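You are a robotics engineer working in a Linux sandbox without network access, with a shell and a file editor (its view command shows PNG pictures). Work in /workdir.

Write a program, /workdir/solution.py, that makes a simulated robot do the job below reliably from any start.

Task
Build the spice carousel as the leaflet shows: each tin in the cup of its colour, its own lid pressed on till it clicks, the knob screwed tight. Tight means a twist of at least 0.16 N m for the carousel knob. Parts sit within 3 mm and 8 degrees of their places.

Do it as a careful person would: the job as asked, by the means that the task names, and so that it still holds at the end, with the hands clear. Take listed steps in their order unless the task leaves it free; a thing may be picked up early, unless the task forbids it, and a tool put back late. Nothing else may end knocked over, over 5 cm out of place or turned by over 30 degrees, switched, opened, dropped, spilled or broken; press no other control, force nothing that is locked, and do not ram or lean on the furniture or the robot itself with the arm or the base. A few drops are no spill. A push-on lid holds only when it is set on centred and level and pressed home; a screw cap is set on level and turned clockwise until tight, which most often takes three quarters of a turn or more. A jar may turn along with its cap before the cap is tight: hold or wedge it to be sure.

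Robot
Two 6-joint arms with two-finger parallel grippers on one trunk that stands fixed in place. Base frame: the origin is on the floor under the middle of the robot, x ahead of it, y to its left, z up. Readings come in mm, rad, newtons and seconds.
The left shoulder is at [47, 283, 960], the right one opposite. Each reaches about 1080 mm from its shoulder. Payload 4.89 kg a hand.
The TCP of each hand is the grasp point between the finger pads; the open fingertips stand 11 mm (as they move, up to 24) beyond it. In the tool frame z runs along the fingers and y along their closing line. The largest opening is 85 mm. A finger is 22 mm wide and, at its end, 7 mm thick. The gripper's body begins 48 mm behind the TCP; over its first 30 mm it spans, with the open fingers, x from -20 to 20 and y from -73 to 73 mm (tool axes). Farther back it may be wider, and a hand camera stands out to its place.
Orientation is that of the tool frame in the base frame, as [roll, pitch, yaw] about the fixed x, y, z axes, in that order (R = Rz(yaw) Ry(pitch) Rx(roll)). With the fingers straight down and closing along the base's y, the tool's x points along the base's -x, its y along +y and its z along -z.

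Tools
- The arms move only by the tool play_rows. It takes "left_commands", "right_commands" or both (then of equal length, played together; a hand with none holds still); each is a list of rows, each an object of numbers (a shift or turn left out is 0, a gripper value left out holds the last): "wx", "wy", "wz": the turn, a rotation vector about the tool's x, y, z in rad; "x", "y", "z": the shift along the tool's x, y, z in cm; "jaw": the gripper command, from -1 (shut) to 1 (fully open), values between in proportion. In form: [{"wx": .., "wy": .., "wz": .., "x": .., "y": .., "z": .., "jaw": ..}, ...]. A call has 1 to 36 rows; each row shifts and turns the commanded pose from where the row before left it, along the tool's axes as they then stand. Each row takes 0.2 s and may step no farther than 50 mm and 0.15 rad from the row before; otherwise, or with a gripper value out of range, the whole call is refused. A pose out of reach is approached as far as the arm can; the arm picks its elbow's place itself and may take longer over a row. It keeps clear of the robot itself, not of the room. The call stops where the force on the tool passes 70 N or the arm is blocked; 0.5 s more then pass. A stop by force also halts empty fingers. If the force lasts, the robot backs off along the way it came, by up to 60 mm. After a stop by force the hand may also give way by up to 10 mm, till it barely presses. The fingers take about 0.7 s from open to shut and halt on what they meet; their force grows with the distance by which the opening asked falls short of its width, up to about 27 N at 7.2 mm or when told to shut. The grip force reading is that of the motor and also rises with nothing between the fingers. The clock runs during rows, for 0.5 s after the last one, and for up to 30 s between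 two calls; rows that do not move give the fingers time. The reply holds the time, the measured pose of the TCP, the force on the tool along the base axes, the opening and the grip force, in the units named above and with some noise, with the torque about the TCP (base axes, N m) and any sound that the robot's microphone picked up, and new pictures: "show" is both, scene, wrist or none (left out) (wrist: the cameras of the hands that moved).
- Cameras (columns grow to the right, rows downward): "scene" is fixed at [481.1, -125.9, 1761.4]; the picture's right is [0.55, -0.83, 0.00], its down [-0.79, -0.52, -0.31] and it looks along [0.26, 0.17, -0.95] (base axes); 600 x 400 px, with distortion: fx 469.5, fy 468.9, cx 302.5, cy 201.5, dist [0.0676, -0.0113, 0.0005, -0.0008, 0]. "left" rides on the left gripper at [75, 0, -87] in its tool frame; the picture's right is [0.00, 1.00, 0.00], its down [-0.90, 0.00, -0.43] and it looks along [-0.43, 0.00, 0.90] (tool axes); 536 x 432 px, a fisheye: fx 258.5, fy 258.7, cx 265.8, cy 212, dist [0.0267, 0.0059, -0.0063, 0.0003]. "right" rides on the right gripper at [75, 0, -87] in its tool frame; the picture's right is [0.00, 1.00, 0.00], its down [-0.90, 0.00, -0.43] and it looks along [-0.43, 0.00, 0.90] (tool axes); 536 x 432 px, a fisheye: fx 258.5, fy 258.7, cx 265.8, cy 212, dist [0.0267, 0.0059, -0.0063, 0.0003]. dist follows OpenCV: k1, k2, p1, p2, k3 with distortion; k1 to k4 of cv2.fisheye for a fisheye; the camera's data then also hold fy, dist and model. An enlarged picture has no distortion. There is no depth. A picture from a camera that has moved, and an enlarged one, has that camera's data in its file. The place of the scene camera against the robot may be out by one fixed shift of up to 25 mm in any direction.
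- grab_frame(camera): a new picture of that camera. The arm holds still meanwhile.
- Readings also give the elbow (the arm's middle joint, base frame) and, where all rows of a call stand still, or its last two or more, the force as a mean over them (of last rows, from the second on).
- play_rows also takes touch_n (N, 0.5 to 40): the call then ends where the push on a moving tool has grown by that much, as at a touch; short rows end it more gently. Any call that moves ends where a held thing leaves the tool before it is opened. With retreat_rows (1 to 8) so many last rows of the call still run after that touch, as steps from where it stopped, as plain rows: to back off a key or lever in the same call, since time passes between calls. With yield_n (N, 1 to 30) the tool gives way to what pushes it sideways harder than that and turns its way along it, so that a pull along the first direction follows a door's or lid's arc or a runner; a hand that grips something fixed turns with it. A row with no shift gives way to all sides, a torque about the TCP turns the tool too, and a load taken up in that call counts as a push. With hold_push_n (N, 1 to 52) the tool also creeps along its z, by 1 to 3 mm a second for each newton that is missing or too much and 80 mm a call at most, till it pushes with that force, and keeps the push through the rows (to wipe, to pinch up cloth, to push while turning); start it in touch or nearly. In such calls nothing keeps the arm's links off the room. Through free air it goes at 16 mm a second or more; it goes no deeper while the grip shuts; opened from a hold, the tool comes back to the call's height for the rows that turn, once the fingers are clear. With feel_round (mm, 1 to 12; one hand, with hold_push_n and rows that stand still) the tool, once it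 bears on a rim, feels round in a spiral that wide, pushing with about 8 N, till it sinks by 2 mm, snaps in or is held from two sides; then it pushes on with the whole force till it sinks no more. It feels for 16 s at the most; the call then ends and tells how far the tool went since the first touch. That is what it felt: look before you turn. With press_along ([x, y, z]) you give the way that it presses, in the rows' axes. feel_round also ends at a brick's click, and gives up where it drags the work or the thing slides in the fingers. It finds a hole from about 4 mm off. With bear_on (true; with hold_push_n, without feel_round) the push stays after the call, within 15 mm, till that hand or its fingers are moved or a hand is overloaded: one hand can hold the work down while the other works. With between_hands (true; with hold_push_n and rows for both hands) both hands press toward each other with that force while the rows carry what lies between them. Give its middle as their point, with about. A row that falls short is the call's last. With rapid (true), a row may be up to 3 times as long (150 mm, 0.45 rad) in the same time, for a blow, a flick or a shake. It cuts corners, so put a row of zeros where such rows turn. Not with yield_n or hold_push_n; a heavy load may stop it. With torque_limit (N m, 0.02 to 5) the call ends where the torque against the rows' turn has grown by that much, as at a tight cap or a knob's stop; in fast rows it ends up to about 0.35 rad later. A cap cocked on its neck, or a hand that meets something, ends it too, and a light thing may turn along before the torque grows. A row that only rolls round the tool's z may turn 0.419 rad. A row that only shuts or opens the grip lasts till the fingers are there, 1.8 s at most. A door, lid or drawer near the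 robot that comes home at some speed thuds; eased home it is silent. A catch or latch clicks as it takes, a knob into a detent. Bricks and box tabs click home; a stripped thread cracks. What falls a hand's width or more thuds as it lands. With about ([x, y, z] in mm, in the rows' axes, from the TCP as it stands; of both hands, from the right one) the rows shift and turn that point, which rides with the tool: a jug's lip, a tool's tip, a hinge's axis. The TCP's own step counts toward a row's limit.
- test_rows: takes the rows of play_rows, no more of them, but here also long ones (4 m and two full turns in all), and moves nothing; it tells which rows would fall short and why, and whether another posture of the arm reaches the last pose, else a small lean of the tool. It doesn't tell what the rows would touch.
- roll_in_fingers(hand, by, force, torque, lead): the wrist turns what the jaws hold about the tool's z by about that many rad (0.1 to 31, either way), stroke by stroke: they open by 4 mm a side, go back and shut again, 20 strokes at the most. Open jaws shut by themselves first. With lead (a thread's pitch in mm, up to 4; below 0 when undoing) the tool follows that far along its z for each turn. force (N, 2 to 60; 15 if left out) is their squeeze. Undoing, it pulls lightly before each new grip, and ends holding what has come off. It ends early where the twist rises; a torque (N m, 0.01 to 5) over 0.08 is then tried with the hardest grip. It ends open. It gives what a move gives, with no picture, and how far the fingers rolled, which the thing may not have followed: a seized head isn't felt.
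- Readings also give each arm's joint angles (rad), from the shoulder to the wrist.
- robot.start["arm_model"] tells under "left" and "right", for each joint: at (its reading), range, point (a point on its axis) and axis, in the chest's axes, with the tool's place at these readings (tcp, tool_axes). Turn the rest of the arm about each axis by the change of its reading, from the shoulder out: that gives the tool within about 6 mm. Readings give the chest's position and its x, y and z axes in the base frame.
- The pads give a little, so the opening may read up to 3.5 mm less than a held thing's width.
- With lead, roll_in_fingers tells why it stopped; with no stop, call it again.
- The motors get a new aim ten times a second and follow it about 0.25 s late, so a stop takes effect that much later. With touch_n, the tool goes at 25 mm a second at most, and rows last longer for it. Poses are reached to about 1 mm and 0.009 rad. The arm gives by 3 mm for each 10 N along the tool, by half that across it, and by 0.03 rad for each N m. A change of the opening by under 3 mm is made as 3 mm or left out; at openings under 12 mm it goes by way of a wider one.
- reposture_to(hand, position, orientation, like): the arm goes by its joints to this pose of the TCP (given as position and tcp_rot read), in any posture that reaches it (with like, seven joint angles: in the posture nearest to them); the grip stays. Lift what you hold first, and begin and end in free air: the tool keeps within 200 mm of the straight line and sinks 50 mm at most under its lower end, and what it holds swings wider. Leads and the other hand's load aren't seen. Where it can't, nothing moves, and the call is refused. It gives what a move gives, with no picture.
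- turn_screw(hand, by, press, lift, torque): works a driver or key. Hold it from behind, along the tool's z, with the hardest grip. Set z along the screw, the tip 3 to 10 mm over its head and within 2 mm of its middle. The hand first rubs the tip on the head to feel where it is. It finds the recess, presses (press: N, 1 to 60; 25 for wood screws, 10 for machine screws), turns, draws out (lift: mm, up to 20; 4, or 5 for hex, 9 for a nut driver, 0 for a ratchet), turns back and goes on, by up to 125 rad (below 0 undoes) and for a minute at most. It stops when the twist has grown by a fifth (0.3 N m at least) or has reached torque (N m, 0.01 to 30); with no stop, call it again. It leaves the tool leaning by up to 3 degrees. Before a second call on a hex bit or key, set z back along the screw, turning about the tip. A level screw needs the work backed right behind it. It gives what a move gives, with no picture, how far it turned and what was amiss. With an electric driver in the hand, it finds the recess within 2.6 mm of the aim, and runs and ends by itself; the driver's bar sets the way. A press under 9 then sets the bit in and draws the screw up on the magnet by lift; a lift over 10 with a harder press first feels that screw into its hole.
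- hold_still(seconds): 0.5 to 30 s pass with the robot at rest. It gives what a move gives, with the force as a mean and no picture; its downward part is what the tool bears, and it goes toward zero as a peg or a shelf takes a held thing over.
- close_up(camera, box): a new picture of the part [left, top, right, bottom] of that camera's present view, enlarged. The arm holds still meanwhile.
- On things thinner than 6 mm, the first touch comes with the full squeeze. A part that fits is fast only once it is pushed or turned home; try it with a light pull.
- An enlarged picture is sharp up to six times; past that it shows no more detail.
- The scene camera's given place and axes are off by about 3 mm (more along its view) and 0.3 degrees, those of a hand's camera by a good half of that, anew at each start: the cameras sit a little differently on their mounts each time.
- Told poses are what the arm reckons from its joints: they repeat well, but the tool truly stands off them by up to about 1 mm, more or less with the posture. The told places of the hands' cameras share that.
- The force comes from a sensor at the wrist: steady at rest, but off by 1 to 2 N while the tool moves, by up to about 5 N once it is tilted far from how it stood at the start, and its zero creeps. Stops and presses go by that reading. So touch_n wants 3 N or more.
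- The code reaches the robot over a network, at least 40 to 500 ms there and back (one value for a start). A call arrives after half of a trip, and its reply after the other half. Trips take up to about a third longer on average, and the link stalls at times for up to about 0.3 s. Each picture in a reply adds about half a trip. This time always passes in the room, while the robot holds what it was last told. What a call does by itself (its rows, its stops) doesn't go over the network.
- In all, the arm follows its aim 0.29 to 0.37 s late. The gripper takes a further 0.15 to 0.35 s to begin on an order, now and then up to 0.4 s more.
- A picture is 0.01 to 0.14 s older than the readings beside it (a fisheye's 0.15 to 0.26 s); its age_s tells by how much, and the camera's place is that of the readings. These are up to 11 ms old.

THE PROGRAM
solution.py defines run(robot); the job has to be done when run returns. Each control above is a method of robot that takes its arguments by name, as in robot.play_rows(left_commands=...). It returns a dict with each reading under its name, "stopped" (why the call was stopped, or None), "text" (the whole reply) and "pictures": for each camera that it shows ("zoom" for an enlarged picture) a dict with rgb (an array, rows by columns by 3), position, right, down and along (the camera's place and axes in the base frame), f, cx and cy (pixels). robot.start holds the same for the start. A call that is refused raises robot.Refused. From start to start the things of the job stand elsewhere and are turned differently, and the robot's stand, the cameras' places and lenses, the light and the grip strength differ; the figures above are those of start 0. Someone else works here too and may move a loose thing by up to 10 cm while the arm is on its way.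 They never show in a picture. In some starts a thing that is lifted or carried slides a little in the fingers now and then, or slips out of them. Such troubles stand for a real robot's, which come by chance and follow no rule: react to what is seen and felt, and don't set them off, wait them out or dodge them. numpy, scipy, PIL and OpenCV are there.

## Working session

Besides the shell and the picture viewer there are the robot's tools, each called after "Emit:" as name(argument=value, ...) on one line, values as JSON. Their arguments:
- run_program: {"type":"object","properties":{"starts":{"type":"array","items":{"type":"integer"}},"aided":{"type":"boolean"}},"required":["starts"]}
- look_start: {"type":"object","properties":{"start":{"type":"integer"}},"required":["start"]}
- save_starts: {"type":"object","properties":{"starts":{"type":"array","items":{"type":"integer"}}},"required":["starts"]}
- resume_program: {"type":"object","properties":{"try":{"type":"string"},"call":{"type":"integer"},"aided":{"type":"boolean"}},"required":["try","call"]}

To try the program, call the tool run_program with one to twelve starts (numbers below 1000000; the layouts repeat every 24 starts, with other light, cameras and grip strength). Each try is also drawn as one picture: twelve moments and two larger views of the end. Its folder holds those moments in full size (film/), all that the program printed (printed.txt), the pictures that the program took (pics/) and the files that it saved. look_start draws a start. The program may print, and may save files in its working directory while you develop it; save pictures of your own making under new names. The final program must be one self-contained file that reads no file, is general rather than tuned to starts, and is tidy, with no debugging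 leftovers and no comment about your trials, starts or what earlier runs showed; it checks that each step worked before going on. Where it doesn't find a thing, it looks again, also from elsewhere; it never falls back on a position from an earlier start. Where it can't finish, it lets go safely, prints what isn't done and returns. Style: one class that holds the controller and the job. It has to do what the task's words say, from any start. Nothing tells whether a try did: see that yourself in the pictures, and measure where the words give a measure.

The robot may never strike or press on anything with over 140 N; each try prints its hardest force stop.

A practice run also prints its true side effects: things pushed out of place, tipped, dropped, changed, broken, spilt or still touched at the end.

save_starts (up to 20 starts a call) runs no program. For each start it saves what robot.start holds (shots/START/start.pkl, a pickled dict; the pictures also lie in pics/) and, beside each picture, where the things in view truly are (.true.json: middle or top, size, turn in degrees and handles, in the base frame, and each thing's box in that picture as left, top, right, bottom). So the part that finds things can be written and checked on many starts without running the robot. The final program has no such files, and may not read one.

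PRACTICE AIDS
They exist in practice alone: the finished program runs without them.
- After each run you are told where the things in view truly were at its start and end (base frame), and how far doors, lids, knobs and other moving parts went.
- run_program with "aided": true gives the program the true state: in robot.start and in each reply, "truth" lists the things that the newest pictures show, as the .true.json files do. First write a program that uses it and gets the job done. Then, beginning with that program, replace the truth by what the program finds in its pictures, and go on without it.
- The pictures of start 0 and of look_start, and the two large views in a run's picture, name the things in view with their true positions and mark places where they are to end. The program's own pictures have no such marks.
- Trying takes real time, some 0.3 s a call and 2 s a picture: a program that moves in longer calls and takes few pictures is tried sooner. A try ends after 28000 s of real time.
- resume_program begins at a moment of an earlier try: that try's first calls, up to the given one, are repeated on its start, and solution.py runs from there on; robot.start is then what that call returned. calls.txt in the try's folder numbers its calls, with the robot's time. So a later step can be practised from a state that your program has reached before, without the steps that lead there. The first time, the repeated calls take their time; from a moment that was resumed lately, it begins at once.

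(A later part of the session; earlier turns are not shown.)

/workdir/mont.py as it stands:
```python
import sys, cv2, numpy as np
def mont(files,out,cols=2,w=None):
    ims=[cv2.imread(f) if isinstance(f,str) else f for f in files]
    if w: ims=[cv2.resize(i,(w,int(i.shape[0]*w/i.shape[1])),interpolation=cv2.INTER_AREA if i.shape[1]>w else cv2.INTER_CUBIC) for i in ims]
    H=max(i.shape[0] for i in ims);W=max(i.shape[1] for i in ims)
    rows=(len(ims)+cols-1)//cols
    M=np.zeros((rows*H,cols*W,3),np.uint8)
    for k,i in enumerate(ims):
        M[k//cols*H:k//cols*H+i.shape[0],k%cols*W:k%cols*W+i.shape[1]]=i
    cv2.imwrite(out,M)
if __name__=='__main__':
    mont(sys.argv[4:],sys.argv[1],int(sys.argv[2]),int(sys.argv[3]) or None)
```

Emit:
run_program(starts=[192,193,194,195,196,197,198,199,200,201,202,203])

```text
start 192: the program ran to its end; ended at 784 s after 332 calls; force stops 0; side effects: none; picture: runs/038_start192/film.png
truly, at the start (base frame, mm): carousel foot middle [836.0, 12.0, 816.0], turned -63.0 degrees; thrust washer middle [767.0, -80.0, 744.0], turned 124.0 degrees; spacer tube middle [587.0, -71.0, 765.0], turned -125.0 degrees; herb deck middle [864.0, -204.0, 755.0], turned -139.0 degrees; thyme tin middle [782.0, 363.0, 764.0], turned -147.0 degrees; sage tin middle [625.0, 6.0, 766.0], turned -45.0 degrees; basil tin middle [681.0, -73.0, 766.0], turned -126.0 degrees; spice deck middle [867.0, 238.0, 755.0], turned -70.0 degrees; chili tin middle [721.0, 154.0, 764.0], turned 87.0 degrees; annatto tin middle [676.0, 403.0, 764.0], turned 84.0 degrees; mustard tin middle [696.0, -203.0, 766.0], turned 144.0 degrees; green tin lid middle [645.0, 126.0, 746.0], turned -141.0 degrees; red tin lid middle [654.0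, 289.0, 746.0], turned -61.0 degrees; orange tin lid middle [585.0, 172.0, 746.0], turned -133.0 degrees; carousel knob middle [628.0, -140.0, 754.0], turned -107.0 degrees; thumb nut middle [665.0, 490.0, 751.0], turned -91.0 degrees
truly, at the end (base frame, mm): carousel foot middle [775.0, 31.0, 816.0], turned -74.0 degrees; thrust washer middle [775.0, 31.0, 762.0], turned 43.0 degrees; spacer tube middle [775.0, 32.0, 822.0], turned -137.0 degrees; herb deck middle [775.0, 32.0, 782.0], turned -128.0 degrees; thyme tin middle [743.0, 58.0, 797.0], turned -157.0 degrees; sage tin middle [770.0, -10.0, 799.0], turned -55.0 degrees; basil tin middle [814.0, 47.0, 799.0], turned -138.0 degrees; spice deck middle [775.0, 32.0, 862.0], turned -129.0 degrees; chili tin middle [736.0, 17.0, 877.0], turned 79.0 degrees; annatto tin middle [808.0, 5.0, 877.0], turned 76.0 degrees; mustard tin middle [782.0, 73.0, 879.0], turned 136.0 degrees; green tin lid middle [743.0, 58.0, 819.0], turned -152.0 degrees; red tin lid middle [736.0, 17.0, 899.0], turned -72.0 degrees; orange tin lid middle [808.0, 5.0, 899.0], turned -144.0 degrees; carousel knob middle [775.0, 31.0, 910.0], turned -142.0 degrees; thumb nut middle [665.0, 490.0, 751.0], turned -91.0 degrees
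The knob bears a twist of 0.29 N m.
The carousel is built.

start 193: the program ran to its end; ended at 787 s after 333 calls; force stops 0; side effects: none; picture: runs/038_start193/film.png
truly, at the start (base frame, mm): carousel foot middle [903.0, 10.0, 816.0], turned -91.0 degrees; thrust washer middle [722.0, -106.0, 744.0], turned -96.0 degrees; spacer tube middle [685.0, -172.0, 765.0], turned 61.0 degrees; herb deck middle [940.0, -206.0, 755.0], turned 46.0 degrees; thyme tin middle [863.0, 366.0, 764.0], turned 17.0 degrees; sage tin middle [769.0, -202.0, 766.0], turned 122.0 degrees; basil tin middle [685.0, 46.0, 766.0], turned 132.0 degrees; spice deck middle [936.0, 227.0, 755.0], turned -76.0 degrees; chili tin middle [740.0, 130.0, 764.0], turned -134.0 degrees; annatto tin middle [809.0, 308.0, 764.0], turned 95.0 degrees; mustard tin middle [655.0, -234.0, 766.0], turned 164.0 degrees; green tin lid middle [731.0, 274.0, 746.0], turned 33.0 degrees; red tin lid middle [775.0, 404.0, 746.0], turned -97.0 degrees; orange tin lid middle [674.0, 221.0, 746.0], turned -180.0 degrees; carousel knob middle [790.0, -106.0, 754.0], turned 145.0 degrees; thumb nut middle [736.0, 490.0, 751.0], turned -91.0 degrees
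truly, at the end (base frame, mm): carousel foot middle [792.0, 13.0, 816.0], turned -100.0 degrees; thrust washer middle [793.0, 13.0, 762.0], turned -66.0 degrees; spacer tube middle [792.0, 13.0, 822.0], turned 53.0 degrees; herb deck middle [792.0, 13.0, 782.0], turned 67.0 degrees; thyme tin middle [830.0, -3.0, 797.0], turned 9.0 degrees; sage tin middle [787.0, 56.0, 799.0], turned 134.0 degrees; basil tin middle [758.0, -11.0, 799.0], turned 123.0 degrees; spice deck middle [792.0, 13.0, 862.0], turned 67.0 degrees; chili tin middle [825.0, 37.0, 877.0], turned -122.0 degrees; annatto tin middle [753.0, 28.0, 877.0], turned 87.0 degrees; mustard tin middle [797.0, -29.0, 879.0], turned 156.0 degrees; green tin lid middle [830.0, -3.0, 819.0], turned 24.0 degrees; red tin lid middle [825.0, 37.0, 899.0], turned -104.0 degrees; orange tin lid middle [753.0, 28.0, 899.0], turned 172.0 degrees; carousel knob middle [792.0, 13.0, 910.0], turned 157.0 degrees; thumb nut middle [736.0, 490.0, 751.0], turned -91.0 degrees
The knob bears a twist of 0.28 N m.
The carousel is built.

start 194: the program ran to its end; ended at 1064 s after 375 calls; force stops 0; side effects: none; picture: runs/038_start194/film.png
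truly, at the start (base frame, mm): carousel foot middle [894.0, 103.0, 816.0], turned -77.0 degrees; thrust washer middle [716.0, -48.0, 744.0], turned -48.0 degrees; spacer tube middle [691.0, -111.0, 765.0], turned 172.0 degrees; herb deck middle [930.0, -113.0, 755.0], turned -76.0 degrees; thyme tin middle [769.0, 433.0, 764.0], turned -94.0 degrees; sage tin middle [795.0, -186.0, 766.0], turned -63.0 degrees; basil tin middle [828.0, -12.0, 766.0], turned 139.0 degrees; spice deck middle [936.0, 297.0, 755.0], turned -76.0 degrees; chili tin middle [694.0, 161.0, 764.0], turned 41.0 degrees; annatto tin middle [838.0, 390.0, 764.0], turned -42.0 degrees; mustard tin middle [793.0, -91.0, 766.0], turned -91.0 degrees; green tin lid middle [775.0, 234.0, 746.0], turned 123.0 degrees; red tin lid middle [681.0, 512.0, 746.0], turned 48.0 degrees; orange tin lid middle [721.0, 41.0, 746.0], turned -17.0 degrees; carousel knob middle [706.0, -175.0, 754.0], turned 36.0 degrees; thumb nut middle [735.0, 561.0, 751.0], turned -91.0 degrees
truly, at the end (base frame, mm): carousel foot middle [792.0, 110.0, 816.0], turned -84.0 degrees; thrust washer middle [792.0, 110.0, 762.0], turned -55.0 degrees; spacer tube middle [792.0, 110.0, 822.0], turned 162.0 degrees; herb deck middle [792.0, 110.0, 782.0], turned -63.0 degrees; thyme tin middle [755.0, 92.0, 797.0], turned -64.0 degrees; sage tin middle [827.0, 87.0, 799.0], turned 89.0 degrees; basil tin middle [794.0, 153.0, 799.0], turned 131.0 degrees; spice deck middle [792.0, 110.0, 862.0], turned -64.0 degrees; chili tin middle [788.0, 69.0, 877.0], turned 37.0 degrees; annatto tin middle [829.0, 128.0, 877.0], turned -50.0 degrees; mustard tin middle [758.0, 134.0, 879.0], turned -99.0 degrees; green tin lid middle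 [755.0, 92.0, 819.0], turned 155.0 degrees; red tin lid middle [788.0, 69.0, 899.0], turned 39.0 degrees; orange tin lid middle [829.0, 128.0, 899.0], turned -35.0 degrees; carousel knob middle [792.0, 110.0, 910.0], turned -32.0 degrees; thumb nut middle [735.0, 561.0, 751.0], turned -91.0 degrees
Mishap at the step with the green tin: the green tin is not where it was seen.
The knob bears a twist of 0.31 N m.
The carousel is built.

start 195: the program ran to its end; ended at 802 s after 331 calls; force stops 0; side effects: none; picture: runs/038_start195/film.png
truly, at the start (base frame, mm): carousel foot middle [903.0, 93.0, 816.0], turned -91.0 degrees; thrust washer middle [718.0, -51.0, 744.0], turned -44.0 degrees; spacer tube middle [694.0, -94.0, 765.0], turned -139.0 degrees; herb deck middle [930.0, -113.0, 755.0], turned -76.0 degrees; thyme tin middle [703.0, 221.0, 764.0], turned -63.0 degrees; sage tin middle [770.0, -180.0, 766.0], turned -99.0 degrees; basil tin middle [777.0, 17.0, 766.0], turned 13.0 degrees; spice deck middle [917.0, 307.0, 755.0], turned -61.0 degrees; chili tin middle [716.0, 61.0, 764.0], turned -35.0 degrees; annatto tin middle [750.0, 342.0, 764.0], turned 37.0 degrees; mustard tin middle [799.0, -87.0, 766.0], turned -76.0 degrees; green tin lid middle [670.0, 140.0, 746.0], turned 89.0 degrees; red tin lid middle [698.0, 434.0, 746.0], turned -41.0 degrees; orange tin lid middle [796.0, 243.0, 746.0], turned -130.0 degrees; carousel knob middle [697.0, -154.0, 754.0], turned 47.0 degrees; thumb nut middle [735.0, 561.0, 751.0], turned -91.0 degrees
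truly, at the end (base frame, mm): carousel foot middle [786.0, 133.0, 816.0], turned -97.0 degrees; thrust washer middle [787.0, 133.0, 762.0], turned -80.0 degrees; spacer tube middle [786.0, 133.0, 822.0], turned -145.0 degrees; herb deck middle [786.0, 133.0, 782.0], turned -53.0 degrees; thyme tin middle [754.0, 108.0, 797.0], turned -67.0 degrees; sage tin middle [825.0, 117.0, 799.0], turned 16.0 degrees; basil tin middle [781.0, 176.0, 799.0], turned 8.0 degrees; spice deck middle [785.0, 133.0, 862.0], turned -55.0 degrees; chili tin middle [789.0, 92.0, 877.0], turned -94.0 degrees; annatto tin middle [821.0, 157.0, 877.0], turned 28.0 degrees; mustard tin middle [748.0, 151.0, 879.0], turned -83.0 degrees; green tin lid middle [754.0, 108.0, 819.0], turned 94.0 degrees; red tin lid middle [789.0, 92.0, 899.0], turned -47.0 degrees; orange tin lid middle [821.0, 157.0, 899.0], turned -108.0 degrees; carousel knob middle [786.0, 133.0, 910.0], turned 112.0 degrees
The knob bears a twist of 0.32 N m.
The carousel is built.

start 196: the program ran to its end; ended at 3621 s after 1348 calls; force stops 0; side effects: carousel annatto lid on the floor; picture: runs/038_start196/film.png
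truly, at the start (base frame, mm): carousel foot middle [848.0, -13.0, 816.0], turned -93.0 degrees; thrust washer middle [743.0, -92.0, 744.0], turned -33.0 degrees; spacer tube middle [719.0, 14.0, 765.0], turned -75.0 degrees; herb deck middle [895.0, -219.0, 755.0], turned -76.0 degrees; thyme tin middle [699.0, 226.0, 764.0], turned -3.0 degrees; sage tin middle [793.0, -330.0, 766.0], turned 18.0 degrees; basil tin middle [679.0, -27.0, 766.0], turned -124.0 degrees; spice deck middle [898.0, 184.0, 755.0], turned -60.0 degrees; chili tin middle [770.0, -154.0, 764.0], turned 45.0 degrees; annatto tin middle [836.0, 329.0, 764.0], turned 142.0 degrees; mustard tin middle [715.0, -251.0, 766.0], turned -97.0 degrees; green tin lid middle [625.0, 39.0, 746.0], turned 176.0 degrees; red tin lid middle [707.0, 92.0, 746.0], turned -125.0 degrees; orange tin lid middle [656.0, 150.0, 746.0], turned -48.0 degrees; carousel knob middle [635.0, -294.0, 754.0], turned -121.0 degrees; thumb nut middle [700.0, 454.0, 751.0], turned -91.0 degrees
truly, at the end (base frame, mm): carousel foot middle [802.0, 34.0, 816.0], turned -93.0 degrees; thrust washer middle [802.0, 34.0, 762.0], turned -3.0 degrees; spacer tube middle [801.0, 34.0, 822.0], turned -74.0 degrees; herb deck middle [802.0, 34.0, 782.0], turned -32.0 degrees; thyme tin middle [780.0, -2.0, 797.0], turned 100.0 degrees; sage tin middle [843.0, 32.0, 799.0], turned 81.0 degrees; basil tin middle [782.0, 70.0, 799.0], turned -133.0 degrees; spice deck middle [801.0, 34.0, 862.0], turned -27.0 degrees; chili tin middle [824.0, 0.0, 877.0], turned 47.0 degrees; annatto tin middle [821.0, 72.0, 877.0], turned 146.0 degrees; mustard tin middle [760.0, 33.0, 879.0], turned -94.0 degrees; green tin lid middle [780.0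, -2.0, 819.0], turned 179.0 degrees; red tin lid middle [824.0, 0.0, 899.0], turned -40.0 degrees; orange tin lid middle [579.0, 178.0, 6.0], turned -160.0 degrees; carousel knob middle [635.0, -294.0, 754.0], turned -121.0 degrees; thumb nut middle [700.0, 454.0, 751.0], turned -91.0 degrees
Mishap at the step with the green tin: the green tin slipped out of the fingers.
Mishap at the step with the green tin: the green tin is not where it was seen.
Mishap at the step with the red lid: the red lid has slid too far in the fingers.
Mishap at the step with the orange lid: there is no way to take the orange lid.
Mishap at the step with the orange lid: the orange lid is nowhere to be seen.
Mishap at the step with the orange lid: the orange lid is nowhere to be seen.
Mishap at the step with the orange lid: there is no way to take the orange lid.
Mishap at the step with the orange lid: there is no way to take the orange lid.
Mishap at the step with the orange lid: the orange lid is nowhere to be seen.
Mishap at the step with the orange lid: there is no way to take the orange lid.
Mishap at the step with the orange lid: there is no way to take the orange lid.
Not fitted: orange lid, knob.

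start 197: the program ran to its end; ended at 945 s after 381 calls; force stops 0; side effects: none; picture: runs/038_start197/film.png
truly, at the start (base frame, mm): carousel foot middle [928.0, -31.0, 816.0], turned -95.0 degrees; thrust washer middle [790.0, 15.0, 744.0], turned -160.0 degrees; spacer tube middle [737.0, -307.0, 765.0], turned -19.0 degrees; herb deck middle [943.0, -256.0, 755.0], turned 131.0 degrees; thyme tin middle [819.0, 193.0, 764.0], turned -83.0 degrees; sage tin middle [824.0, -311.0, 766.0], turned -113.0 degrees; basil tin middle [758.0, -66.0, 766.0], turned 84.0 degrees; spice deck middle [972.0, 191.0, 755.0], turned -76.0 degrees; chili tin middle [714.0, -152.0, 764.0], turned -90.0 degrees; annatto tin middle [917.0, 344.0, 764.0], turned 49.0 degrees; mustard tin middle [859.0, -156.0, 766.0], turned -31.0 degrees; green tin lid middle [848.0, 96.0, 746.0], turned 44.0 degrees; red tin lid middle [748.0, 260.0, 746.0], turned -91.0 degrees; orange tin lid middle [797.0, 361.0, 746.0], turned -174.0 degrees; carousel knob middle [767.0, -247.0, 754.0], turned 154.0 degrees; thumb nut middle [771.0, 454.0, 751.0], turned -91.0 degrees
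truly, at the end (base frame, mm): carousel foot middle [764.0, 37.0, 816.0], turned -107.0 degrees; thrust washer middle [765.0, 37.0, 762.0], turned -170.0 degrees; spacer tube middle [764.0, 38.0, 822.0], turned -18.0 degrees; herb deck middle [764.0, 37.0, 782.0], turned 150.0 degrees; thyme tin middle [785.0, 73.0, 797.0], turned -105.0 degrees; sage tin middle [722.0, 37.0, 799.0], turned -129.0 degrees; basil tin middle [784.0, 0.0, 799.0], turned 42.0 degrees; spice deck middle [765.0, 38.0, 862.0], turned 154.0 degrees; chili tin middle [742.0, 72.0, 877.0], turned -97.0 degrees; annatto tin middle [746.0, 0.0, 877.0], turned -19.0 degrees; mustard tin middle [807.0, 41.0, 879.0], turned -39.0 degrees; green tin lid middle [785.0, 73.0, 819.0], turned 43.0 degrees; red tin lid middle [742.0, 72.0, 899.0], turned -99.0 degrees; orange tin lid middle [746.0, 0.0, 899.0], turned 177.0 degrees; carousel knob middle [764.0, 37.0, 910.0], turned 153.0 degrees; thumb nut middle [771.0, 454.0, 751.0], turned -91.0 degrees
Mishap at the step with the teal tin: the teal tin is not where it was seen.
The knob bears a twist of 0.30 N m.
The carousel is built.

start 198: the program ran to its end; ended at 1048 s after 404 calls; force stops 0; side effects: none; picture: runs/038_start198/film.png
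truly, at the start (base frame, mm): carousel foot middle [880.0, -50.0, 816.0], turned -136.0 degrees; thrust washer middle [738.0, -120.0, 744.0], turned 104.0 degrees; spacer tube middle [781.0, -287.0, 765.0], turned -135.0 degrees; herb deck middle [1001.0, -183.0, 755.0], turned -76.0 degrees; thyme tin middle [899.0, 189.0, 764.0], turned 115.0 degrees; sage tin middle [861.0, -252.0, 766.0], turned 99.0 degrees; basil tin middle [832.0, 129.0, 766.0], turned -143.0 degrees; spice deck middle [1024.0, 260.0, 755.0], turned -127.0 degrees; chili tin middle [739.0, 127.0, 764.0], turned -148.0 degrees; annatto tin middle [860.0, 273.0, 764.0], turned 118.0 degrees; mustard tin middle [803.0, -163.0, 766.0], turned 138.0 degrees; green tin lid middle [785.0, 62.0, 746.0], turned -146.0 degrees; red tin lid middle [782.0, 339.0, 746.0], turned 112.0 degrees; orange tin lid middle [799.0, 209.0, 746.0], turned -66.0 degrees; carousel knob middle [736.0, -242.0, 754.0], turned -122.0 degrees; thumb nut middle [806.0, 490.0, 751.0], turned -91.0 degrees
truly, at the end (base frame, mm): carousel foot middle [801.0, -40.0, 816.0], turned -147.0 degrees; thrust washer middle [801.0, -40.0, 762.0], turned 93.0 degrees; spacer tube middle [800.0, -40.0, 822.0], turned -115.0 degrees; herb deck middle [801.0, -40.0, 782.0], turned -75.0 degrees; thyme tin middle [760.0, -51.0, 797.0], turned 107.0 degrees; sage tin middle [831.0, -70.0, 799.0], turned 96.0 degrees; spice deck middle [800.0, -40.0, 862.0], turned -74.0 degrees; chili tin middle [789.0, -82.0, 877.0], turned -158.0 degrees; annatto tin middle [839.0, -29.0, 877.0], turned 112.0 degrees; mustard tin middle [769.0, -12.0, 879.0], turned 129.0 degrees; green tin lid middle [760.0, -51.0, 819.0], turned -95.0 degrees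; red tin lid middle [789.0, -82.0, 899.0], turned 102.0 degrees; orange tin lid middle [839.0, -29.0, 899.0], turned -73.0 degrees; carousel knob middle [801.0, -40.0, 910.0], turned -142.0 degrees; thumb nut middle [806.0, 490.0, 751.0], turned -91.0 degrees
Mishap at the step with the foot: the foot slipped out of the fingers.
Mishap at the step with the orange tin: the orange tin has slid too far in the fingers.
The knob bears a twist of 0.28 N m.
The carousel is built.

start 199: the program ran to its end; ended at 1153 s after 473 calls; force stops 0; side effects: none; picture: runs/038_start199/film.png
truly, at the start (base frame, mm): carousel foot middle [868.0, -13.0, 816.0], turned -91.0 degrees; thrust washer middle [714.0, -121.0, 744.0], turned -50.0 degrees; spacer tube middle [663.0, 231.0, 765.0], turned -62.0 degrees; herb deck middle [895.0, -219.0, 755.0], turned -76.0 degrees; thyme tin middle [761.0, 358.0, 764.0], turned 115.0 degrees; sage tin middle [740.0, -272.0, 766.0], turned -28.0 degrees; basil tin middle [676.0, -51.0, 766.0], turned -60.0 degrees; spice deck middle [827.0, 187.0, 755.0], turned -62.0 degrees; chili tin middle [633.0, 38.0, 764.0], turned 6.0 degrees; annatto tin middle [726.0, 273.0, 764.0], turned -168.0 degrees; mustard tin middle [788.0, -131.0, 766.0], turned 126.0 degrees; green tin lid middle [696.0, 81.0, 746.0], turned -121.0 degrees; red tin lid middle [672.0, 392.0, 746.0], turned -117.0 degrees; orange tin lid middle [729.0, 15.0, 746.0], turned 44.0 degrees; carousel knob middle [682.0, -332.0, 754.0], turned 163.0 degrees; thumb nut middle [700.0, 454.0, 751.0], turned -91.0 degrees
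truly, at the end (base frame, mm): carousel foot middle [822.0, -35.0, 816.0], turned -113.0 degrees; thrust washer middle [822.0, -34.0, 762.0], turned -72.0 degrees; spacer tube middle [822.0, -35.0, 822.0], turned -83.0 degrees; herb deck middle [822.0, -35.0, 782.0], turned -86.0 degrees; thyme tin middle [781.0, -38.0, 797.0], turned 96.0 degrees; sage tin middle [846.0, -70.0, 799.0], turned 64.0 degrees; basil tin middle [841.0, 3.0, 799.0], turned -78.0 degrees; spice deck middle [822.0, -34.0, 862.0], turned -83.0 degrees; chili tin middle [805.0, -74.0, 877.0], turned -16.0 degrees; annatto tin middle [863.0, -30.0, 877.0], turned 173.0 degrees; mustard tin middle [796.0, -2.0, 879.0], turned 88.0 degrees; green tin lid middle [781.0, -38.0, 819.0], turned -132.0 degrees; red tin lid middle [805.0, -74.0, 899.0], turned -158.0 degrees; orange tin lid middle [863.0, -30.0, 899.0], turned 23.0 degrees; carousel knob middle [822.0, -35.0, 910.0], turned -5.0 degrees; thumb nut middle [700.0, 454.0, 751.0], turned -91.0 degrees
Mishap at the step with the washer: the washer slipped out of the fingers.
Mishap at the step with the teal tin: the teal tin slipped out of the fingers.
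Mishap at the step with the teal tin: the teal tin is not where it was seen.
The knob bears a twist of 0.30 N m.
The carousel is built.

start 200: the program ran to its end; ended at 999 s after 405 calls; force stops 0; side effects: none; picture: runs/038_start200/film.png
truly, at the start (base frame, mm): carousel foot middle [868.0, -13.0, 816.0], turned -91.0 degrees; thrust washer middle [653.0, -53.0, 744.0], turned 124.0 degrees; spacer tube middle [694.0, -91.0, 765.0], turned 88.0 degrees; herb deck middle [895.0, -219.0, 755.0], turned -76.0 degrees; thyme tin middle [726.0, 158.0, 764.0], turned -149.0 degrees; sage tin middle [737.0, -326.0, 766.0], turned -120.0 degrees; basil tin middle [721.0, -180.0, 766.0], turned 3.0 degrees; spice deck middle [889.0, 217.0, 755.0], turned -82.0 degrees; chili tin middle [791.0, 114.0, 764.0], turned -170.0 degrees; annatto tin middle [733.0, 294.0, 764.0], turned -169.0 degrees; mustard tin middle [676.0, -282.0, 766.0], turned 118.0 degrees; green tin lid middle [735.0, 55.0, 746.0], turned -137.0 degrees; red tin lid middle [654.0, 132.0, 746.0], turned -123.0 degrees; orange tin lid middle [643.0, 248.0, 746.0], turned -169.0 degrees; carousel knob middle [633.0, -205.0, 754.0], turned 140.0 degrees; thumb nut middle [700.0, 454.0, 751.0], turned -91.0 degrees
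truly, at the end (base frame, mm): carousel foot middle [788.0, -46.0, 816.0], turned -91.0 degrees; thrust washer middle [788.0, -46.0, 762.0], turned 125.0 degrees; spacer tube middle [694.0, -91.0, 765.0], turned 88.0 degrees; herb deck middle [788.0, -46.0, 782.0], turned -65.0 degrees; thyme tin middle [750.0, -64.0, 797.0], turned -149.0 degrees; sage tin middle [740.0, -323.0, 766.0], turned -122.0 degrees; basil tin middle [792.0, -5.0, 799.0], turned 3.0 degrees; spice deck middle [889.0, 217.0, 755.0], turned -82.0 degrees; chili tin middle [791.0, 114.0, 764.0], turned -170.0 degrees; annatto tin middle [733.0, 294.0, 764.0], turned -169.0 degrees; mustard tin middle [676.0, -282.0, 766.0], turned 118.0 degrees; green tin lid middle [735.0, 55.0, 746.0], turned -137.0 degrees; red tin lid middle [654.0, 132.0, 746.0], turned -123.0 degrees; orange tin lid middle [643.0, 248.0, 746.0], turned -169.0 degrees; carousel knob middle [633.0, -205.0, 754.0], turned 140.0 degrees; thumb nut middle [700.0, 454.0, 751.0], turned -91.0 degrees
Mishap at the step with the teal tin: the teal tin can't be made out in the fingers.
Mishap at the step with the teal tin: the teal tin can't be made out in the fingers.
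Mishap at the step with the teal tin: the teal tin can't be made out in the fingers.
Mishap at the step with the teal tin: the teal tin can't be made out in the fingers.
Mishap at the step with the teal tin: the teal tin can't be made out in the fingers.
Mishap at the step with the teal tin: the teal tin can't be made out in the fingers.
Mishap at the step with the teal tin: the teal tin can't be made out in the fingers.
Mishap at the step with the teal tin: the teal tin can't be made out in the fingers.
Not fitted: teal tin, green lid, spacer, spice deck, red tin, orange tin, yellow tin, red lid, orange lid, knob.

start 201: the program ran to its end; ended at 765 s after 331 calls; force stops 0; side effects: none; picture: runs/038_start201/film.png
truly, at the start (base frame, mm): carousel foot middle [813.0, 106.0, 816.0], turned -93.0 degrees; thrust washer middle [670.0, 76.0, 744.0], turned -106.0 degrees; spacer tube middle [681.0, -139.0, 765.0], turned -36.0 degrees; herb deck middle [859.0, -113.0, 755.0], turned -76.0 degrees; thyme tin middle [730.0, 389.0, 764.0], turned 95.0 degrees; sage tin middle [739.0, -201.0, 766.0], turned 10.0 degrees; basil tin middle [603.0, -149.0, 766.0], turned 141.0 degrees; spice deck middle [861.0, 300.0, 755.0], turned -69.0 degrees; chili tin middle [694.0, 185.0, 764.0], turned -113.0 degrees; annatto tin middle [644.0, 249.0, 764.0], turned 75.0 degrees; mustard tin middle [700.0, -26.0, 766.0], turned 174.0 degrees; green tin lid middle [610.0, 116.0, 746.0], turned 149.0 degrees; red tin lid middle [632.0, 430.0, 746.0], turned 53.0 degrees; orange tin lid middle [611.0, 350.0, 746.0], turned -137.0 degrees; carousel knob middle [639.0, -92.0, 754.0], turned -39.0 degrees; thumb nut middle [665.0, 561.0, 751.0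], turned -91.0 degrees
truly, at the end (base frame, mm): carousel foot middle [778.0, 57.0, 816.0], turned -97.0 degrees; thrust washer middle [779.0, 57.0, 762.0], turned -109.0 degrees; spacer tube middle [778.0, 56.0, 822.0], turned -39.0 degrees; herb deck middle [779.0, 57.0, 782.0], turned -57.0 degrees; thyme tin middle [744.0, 35.0, 797.0], turned 91.0 degrees; sage tin middle [817.0, 37.0, 799.0], turned -94.0 degrees; basil tin middle [778.0, 98.0, 799.0], turned 119.0 degrees; spice deck middle [778.0, 56.0, 862.0], turned -58.0 degrees; chili tin middle [779.0, 14.0, 877.0], turned -118.0 degrees; annatto tin middle [813.0, 77.0, 877.0], turned 72.0 degrees; mustard tin middle [741.0, 76.0, 879.0], turned 171.0 degrees; green tin lid middle [744.0, 35.0, 819.0], turned 145.0 degrees; red tin lid middle [779.0, 14.0, 899.0], turned 48.0 degrees; orange tin lid middle [813.0, 77.0, 899.0], turned -142.0 degrees; carousel knob middle [778.0, 57.0, 910.0], turned -26.0 degrees; thumb nut middle [665.0, 561.0, 751.0], turned -91.0 degrees
The knob bears a twist of 0.30 N m.
The carousel is built.

start 202: the program ran to its end; ended at 900 s after 351 calls; force stops 0; side effects: none; picture: runs/038_start202/film.png
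truly, at the start (base frame, mm): carousel foot middle [836.0, 65.0, 816.0], turned -85.0 degrees; thrust washer middle [748.0, -197.0, 744.0], turned -58.0 degrees; spacer tube middle [635.0, -40.0, 765.0], turned -14.0 degrees; herb deck middle [911.0, -190.0, 755.0], turned 137.0 degrees; thyme tin middle [789.0, 401.0, 764.0], turned -144.0 degrees; sage tin middle [686.0, -105.0, 766.0], turned -10.0 degrees; basil tin middle [715.0, -17.0, 766.0], turned 81.0 degrees; spice deck middle [891.0, 273.0, 755.0], turned -61.0 degrees; chili tin middle [655.0, 334.0, 764.0], turned -57.0 degrees; annatto tin middle [733.0, 167.0, 764.0], turned -149.0 degrees; mustard tin middle [815.0, -93.0, 766.0], turned -99.0 degrees; green tin lid middle [670.0, 122.0, 746.0], turned 6.0 degrees; red tin lid middle [644.0, 439.0, 746.0], turned 43.0 degrees; orange tin lid middle [659.0, 240.0, 746.0], turned 31.0 degrees; carousel knob middle [646.0, -178.0, 754.0], turned -72.0 degrees; thumb nut middle [700.0, 525.0, 751.0], turned -91.0 degrees
truly, at the end (base frame, mm): carousel foot middle [785.0, 70.0, 816.0], turned -95.0 degrees; thrust washer middle [784.0, 70.0, 762.0], turned -72.0 degrees; spacer tube middle [785.0, 70.0, 822.0], turned -24.0 degrees; herb deck middle [785.0, 70.0, 782.0], turned -175.0 degrees; thyme tin middle [782.0, 112.0, 797.0], turned -155.0 degrees; sage tin middle [751.0, 46.0, 799.0], turned -22.0 degrees; basil tin middle [822.0, 52.0, 799.0], turned 68.0 degrees; spice deck middle [785.0, 70.0, 862.0], turned -174.0 degrees; chili tin middle [747.0, 88.0, 877.0], turned -66.0 degrees; annatto tin middle [789.0, 29.0, 877.0], turned -158.0 degrees; mustard tin middle [818.0, 95.0, 879.0], turned -108.0 degrees; green tin lid middle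 [782.0, 112.0, 819.0], turned -24.0 degrees; red tin lid middle [747.0, 88.0, 899.0], turned 25.0 degrees; orange tin lid middle [789.0, 29.0, 899.0], turned 21.0 degrees; carousel knob middle [785.0, 70.0, 910.0], turned -139.0 degrees; thumb nut middle [700.0, 525.0, 751.0], turned -91.0 degrees
Mishap at the step with the foot: the left hand was stopped: stopped in row 11 (left hand): the force on the tool changed by as much as was asked; the commanded pose now lies on the row's line, as far along as the tool got.
The knob bears a twist of 0.28 N m.
The carousel is built.

start 203: the program ran to its end; ended at 749 s after 328 calls; force stops 0; side effects: none; picture: runs/038_start203/film.png
truly, at the start (base frame, mm): carousel foot middle [868.0, -13.0, 816.0], turned -91.0 degrees; thrust washer middle [730.0, 17.0, 744.0], turned -137.0 degrees; spacer tube middle [688.0, 89.0, 765.0], turned 175.0 degrees; herb deck middle [895.0, -219.0, 755.0], turned -76.0 degrees; thyme tin middle [720.0, 144.0, 764.0], turned -78.0 degrees; sage tin middle [719.0, -158.0, 766.0], turned 49.0 degrees; basil tin middle [676.0, -78.0, 766.0], turned 5.0 degrees; spice deck middle [901.0, 191.0, 755.0], turned -76.0 degrees; chili tin middle [774.0, 72.0, 764.0], turned -57.0 degrees; annatto tin middle [752.0, 245.0, 764.0], turned 84.0 degrees; mustard tin middle [638.0, 5.0, 766.0], turned 123.0 degrees; green tin lid middle [782.0, -113.0, 746.0], turned 26.0 degrees; red tin lid middle [789.0, 316.0, 746.0], turned 21.0 degrees; orange tin lid middle [639.0, 235.0, 746.0], turned -38.0 degrees; carousel knob middle [660.0, -305.0, 754.0], turned -15.0 degrees; thumb nut middle [700.0, 454.0, 751.0], turned -91.0 degrees
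truly, at the end (base frame, mm): carousel foot middle [819.0, -15.0, 816.0], turned -109.0 degrees; thrust washer middle [819.0, -15.0, 762.0], turned 175.0 degrees; spacer tube middle [819.0, -14.0, 822.0], turned 157.0 degrees; herb deck middle [819.0, -15.0, 782.0], turned -94.0 degrees; thyme tin middle [778.0, -12.0, 797.0], turned -96.0 degrees; sage tin middle [837.0, -53.0, 799.0], turned 31.0 degrees; basil tin middle [843.0, 20.0, 799.0], turned -14.0 degrees; spice deck middle [819.0, -14.0, 862.0], turned -92.0 degrees; chili tin middle [797.0, -49.0, 877.0], turned -75.0 degrees; annatto tin middle [860.0, -16.0, 877.0], turned 69.0 degrees; mustard tin middle [799.0, 22.0, 879.0], turned 107.0 degrees; green tin lid middle [778.0, -12.0, 819.0], turned 8.0 degrees; red tin lid middle [797.0, -49.0, 899.0], turned 4.0 degrees; orange tin lid middle [860.0, -16.0, 899.0], turned -56.0 degrees; carousel knob middle [819.0, -15.0, 910.0], turned -25.0 degrees; thumb nut middle [700.0, 454.0, 751.0], turned -91.0 degrees
The knob bears a twist of 0.27 N m.
The carousel is built.
```

```bash
cd /workdir && ls runs/038_start200/pics | grep -v json | tr '\n' ' '; echo; sed -n 110,175p runs/038_start200/calls.txt | cut -c1-200
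```

```text
000_left.png 000_right.png 000_scene.png 004_zoom.png 005_zoom.png 007_zoom.png 010_zoom.png 014_zoom.png 015_zoom.png 017_zoom.png 020_zoom.png 022_zoom.png 025_zoom.png 038_zoom.png 046_zoom.png 055_zoom.png 060_zoom.png 068_zoom.png 069_zoom.png 072_zoom.png 079_zoom.png 083_zoom.png 090_zoom.png 091_zoom.png 094_zoom.png 101_zoom.png 105_zoom.png 112_zoom.png 113_zoom.png 115_zoom.png 122_zoom.png 123_zoom.png 128_zoom.png 135_zoom.png 136_zoom.png 138_zoom.png 145_zoom.png 146_zoom.png 151_zoom.png 158_zoom.png 159_zoom.png 162_zoom.png 169_zoom.png 172_zoom.png 174_zoom.png 177_zoom.png 181_zoom.png 183_zoom.png 185_zoom.png 188_zoom.png 190_zoom.png 195_zoom.png 202_zoom.png 203_zoom.png 206_zoom.png 213_zoom.png 216_zoom.png 218_zoom.png 220_zoom.png 223_zoom.png 226_zoom.png 228_zoom.png 230_zoom.png 232_zoom.png 237_zoom.png 244_zoom.png 245_zoom.png 248_zoom.png 254_zoom.png 258_zoom.png 260_zoom.png 262_zoom.png 265_zoom.png 267_zoom.png 269_zoom.png 271_zoom.png 274_zoom.png 278_zoom.png 285_zoom.png 286_zoom.png 289_zoom.png 296_zoom.png 299_zoom.png 301_zoom.png 303_zoom.png 306_zoom.png 308_zoom.png 310_zoom.png 312_zoom.png 315_zoom.png 319_zoom.png 326_zoom.png 327_zoom.png 330_zoom.png 336_zoom.png 339_zoom.png 341_zoom.png 343_zoom.png 347_zoom.png 349_zoom.png 351_zoom.png 353_zoom.png 355_zoom.png 360_zoom.png 366_zoom.png 367_zoom.png 370_zoom.png 376_zoom.png 380_zoom.png 382_zoom.png 384_zoom.png 387_zoom.png 389_zoom.png 391_zoom.png 393_zoom.png 395_zoom.png 400_zoom.png 406_zoom.png 407_zoom.png 410_zoom.png 417_zoom.png 420_zoom.png 422_zoom.png 424_zoom.png 427_zoom.png 429_zoom.png 431_zoom.png 433_zoom.png 435_zoom.png 440_zoom.png 446_zoom.png 447_zoom.png 450_zoom.png 456_zoom.png 
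110 260.8 s close_up
111 263.0 s play_rows
112 265.1 s play_rows
113 267.3 s play_rows
114 269.0 s play_rows
115 271.3 s play_rows
116 271.7 s close_up
117 273.1 s close_up
118 275.5 s play_rows
119 281.0 s play_rows
120 284.9 s play_rows
121 285.4 s close_up
122 287.1 s play_rows
123 289.8 s play_rows
124 292.4 s play_rows
125 295.3 s play_rows
126 302.0 s play_rows
127 302.5 s close_up
128 303.8 s close_up
129 305.5 s play_rows
130 312.2 s play_rows
131 312.7 s close_up
132 314.6 s play_rows
133 318.6 s play_rows
134 320.7 s play_rows
135 322.4 s play_rows
136 324.1 s play_rows
137 324.6 s close_up
138 326.6 s play_rows
139 329.9 s play_rows
140 330.4 s close_up
141 333.2 s play_rows
142 333.7 s close_up
143 336.4 s play_rows
144 336.8 s close_up
145 339.1 s play_rows
146 342.4 s play_rows
147 347.4 s play_rows
148 347.9 s close_up
149 350.7 s play_rows
150 351.1 s close_up
151 353.9 s play_rows
152 354.4 s close_up
153 357.1 s play_rows
154 357.6 s close_up
155 360.4 s play_rows
156 361.0 s close_up
157 371.3 s play_rows
158 375.5 s play_rows
159 379.4 s play_rows
160 379.9 s close_up
161 381.6 s play_rows
162 384.4 s play_rows
163 386.9 s play_rows
164 389.9 s play_rows
165 396.5 s play_rows
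166 397.1 s close_up
167 398.3 s close_up
168 399.9 s play_rows
169 406.6 s play_rows
170 407.0 s close_up
171 408.9 s play_rows
172 412.9 s play_rows
173 415.1 s play_rows
174 417.1 s play_rows
175 418.8 s play_rows
```

View /workdir/runs/038_start200/film.png

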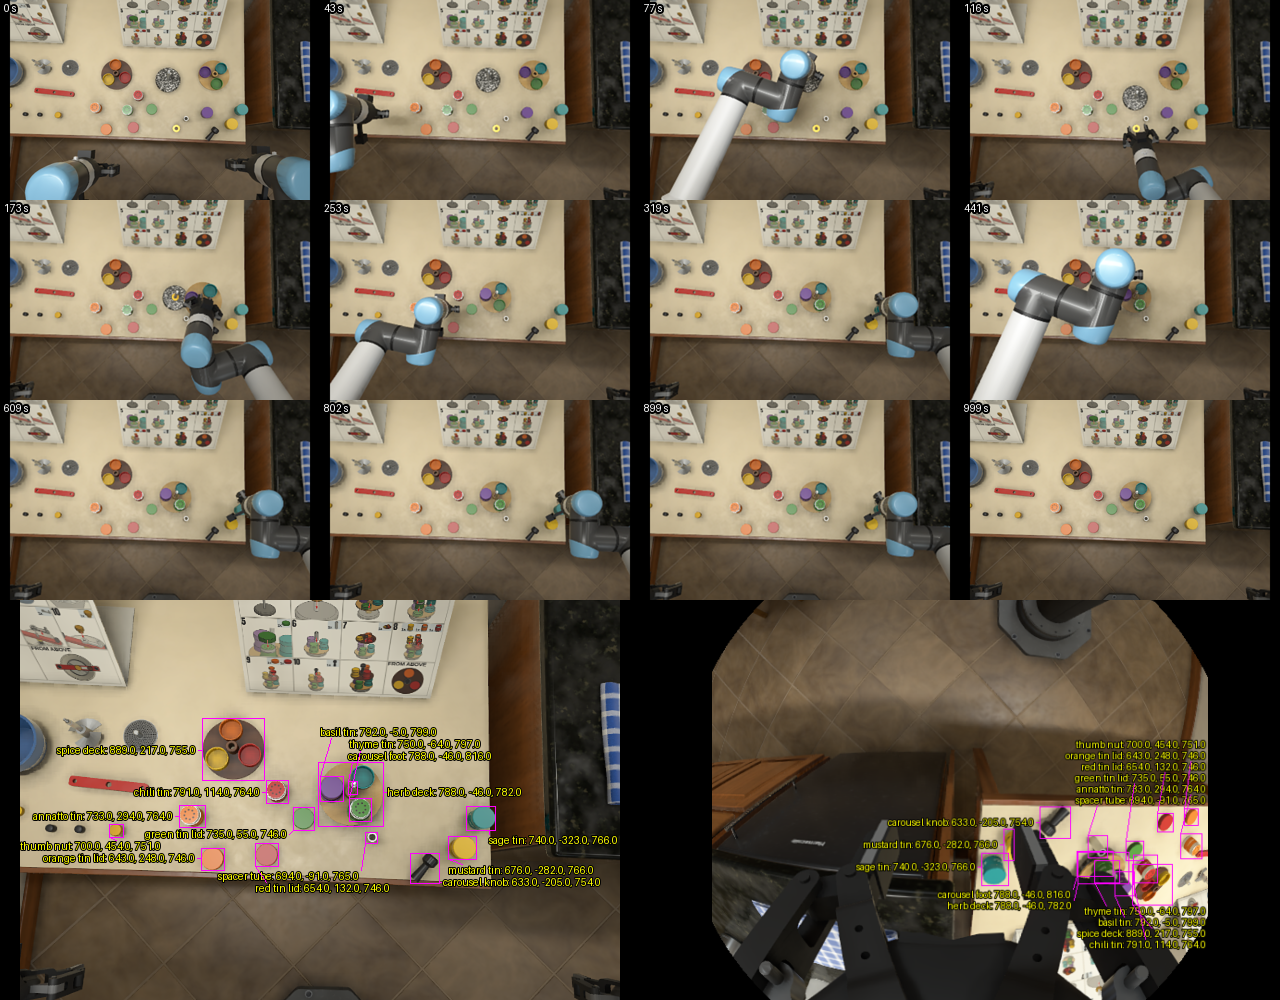

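View /workdir/runs/038_start196/film.png

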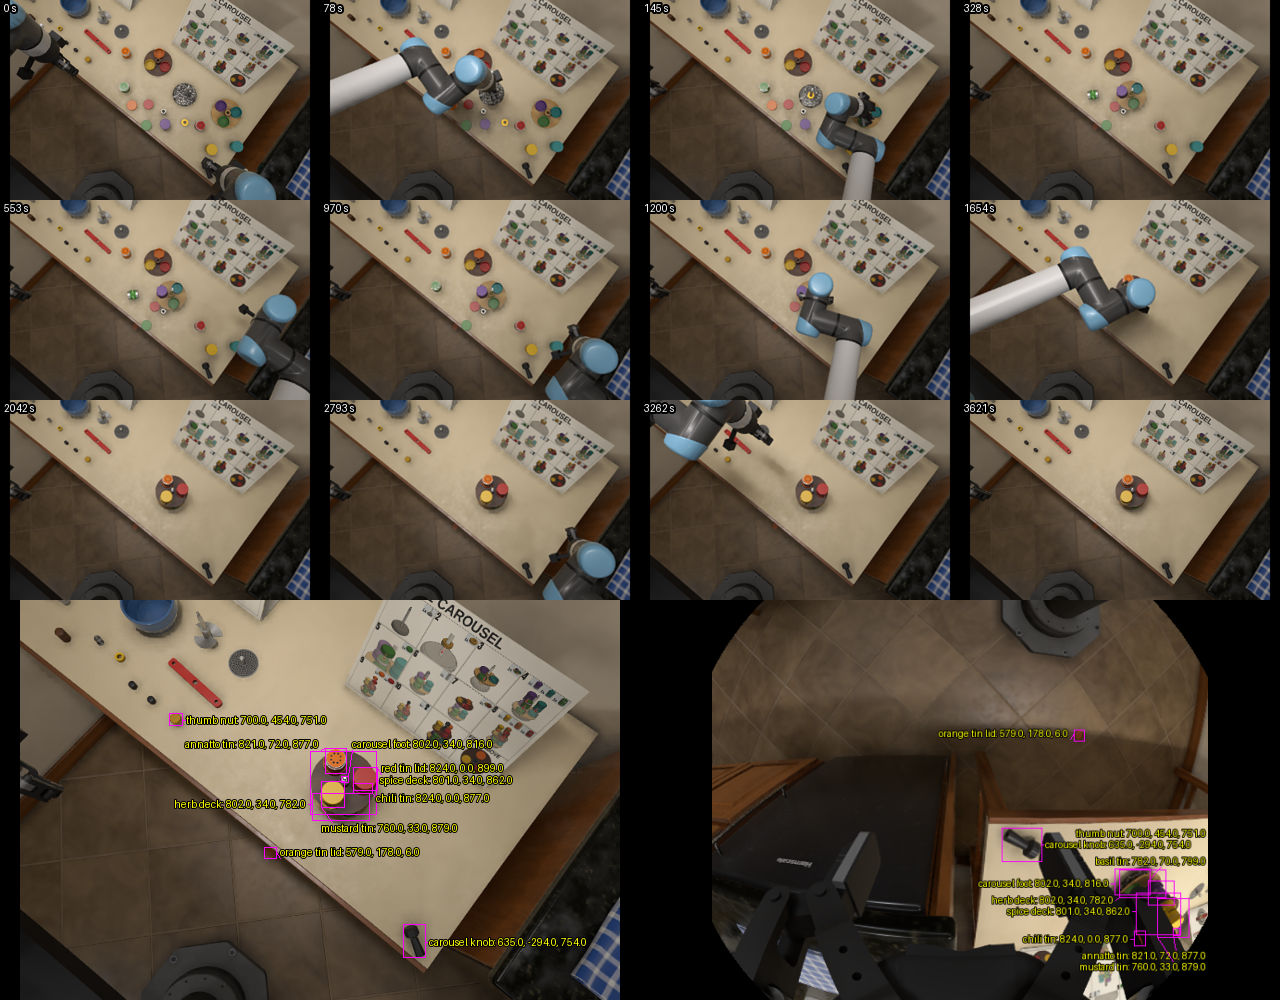

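```bash
cd /workdir && python3 mont.py /tmp/m200.png 4 400 runs/038_start200/pics/{151,158,159,162,169,195,202,203,244,245,286,327}_zoom.png; ls runs/038_start196/pics | grep -v json | head -70 | tr '\n' ' '; ls runs/038_start196/film; cat runs/038_start200/pics/159_zoom.json; ls dev; ls runs/038_start200
```

```text
000_left.png 000_right.png 000_scene.png 004_zoom.png 005_zoom.png 007_zoom.png 010_zoom.png 014_zoom.png 015_zoom.png 017_zoom.png 020_zoom.png 022_zoom.png 025_zoom.png 038_zoom.png 046_zoom.png 054_zoom.png 060_zoom.png 068_zoom.png 069_zoom.png 071_zoom.png 078_zoom.png 082_zoom.png 090_zoom.png 091_zoom.png 093_zoom.png 1001_zoom.png 1003_zoom.png 1005_zoom.png 1007_zoom.png 1009_zoom.png 1011_zoom.png 1013_zoom.png 1016_zoom.png 1018_zoom.png 101_zoom.png 1020_zoom.png 1022_zoom.png 1024_zoom.png 1026_zoom.png 1030_zoom.png 1032_zoom.png 1035_zoom.png 1038_zoom.png 1040_zoom.png 1042_zoom.png 1044_zoom.png 1046_zoom.png 1049_zoom.png 104_zoom.png 1051_zoom.png 1053_zoom.png 1055_zoom.png 1058_zoom.png 1060_zoom.png 1062_zoom.png 1065_zoom.png 1067_zoom.png 1069_zoom.png 1071_zoom.png 1073_zoom.png 1075_zoom.png 1077_zoom.png 1079_zoom.png 1083_zoom.png 1085_zoom.png 1087_zoom.png 1089_zoom.png 1091_zoom.png 1095_zoom.png 1097_zoom.png 00_0s.png
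01_78s.png
02_145s.png
03_328s.png
04_553s.png
05_970s.png
06_1200s.png
07_1654s.png
08_2042s.png
09_2793s.png
10_3262s.png
11_3621s.png
{"position": [800.6, -175.1, 1043.2], "right": [-0.9419, -0.3361, 0.0028], "down": [-0.2792, 0.7871, 0.5501], "along": [-0.1871, 0.5173, -0.8351], "f": 749.7, "cx": 260.3, "cy": 174.2, "age_s": 0.196}ba.pkl
base.py
d1.py
d2.py
d3.py
e1.py
e2.py
e3.py
ed.py
fing.py
fit0.py
fit1.py
fit2.py
fit3.py
hook.py
lay.py
obs.pkl
off.py
outl.py
r1.py
r2.py
r20.py
r3.py
r4.py
r5.py
s1.py
st.py
t1.py
t10.py
t11.py
t12.py
t13.py
t14.py
t15.py
t16.py
t2.py
t3.py
t4.py
t5.py
t6.py
t7.py
t8.py
t9.py
v1.py
v2.py
v3.py
x1.py
calls.txt
film
film.png
pics
printed.txt
solution.py
```

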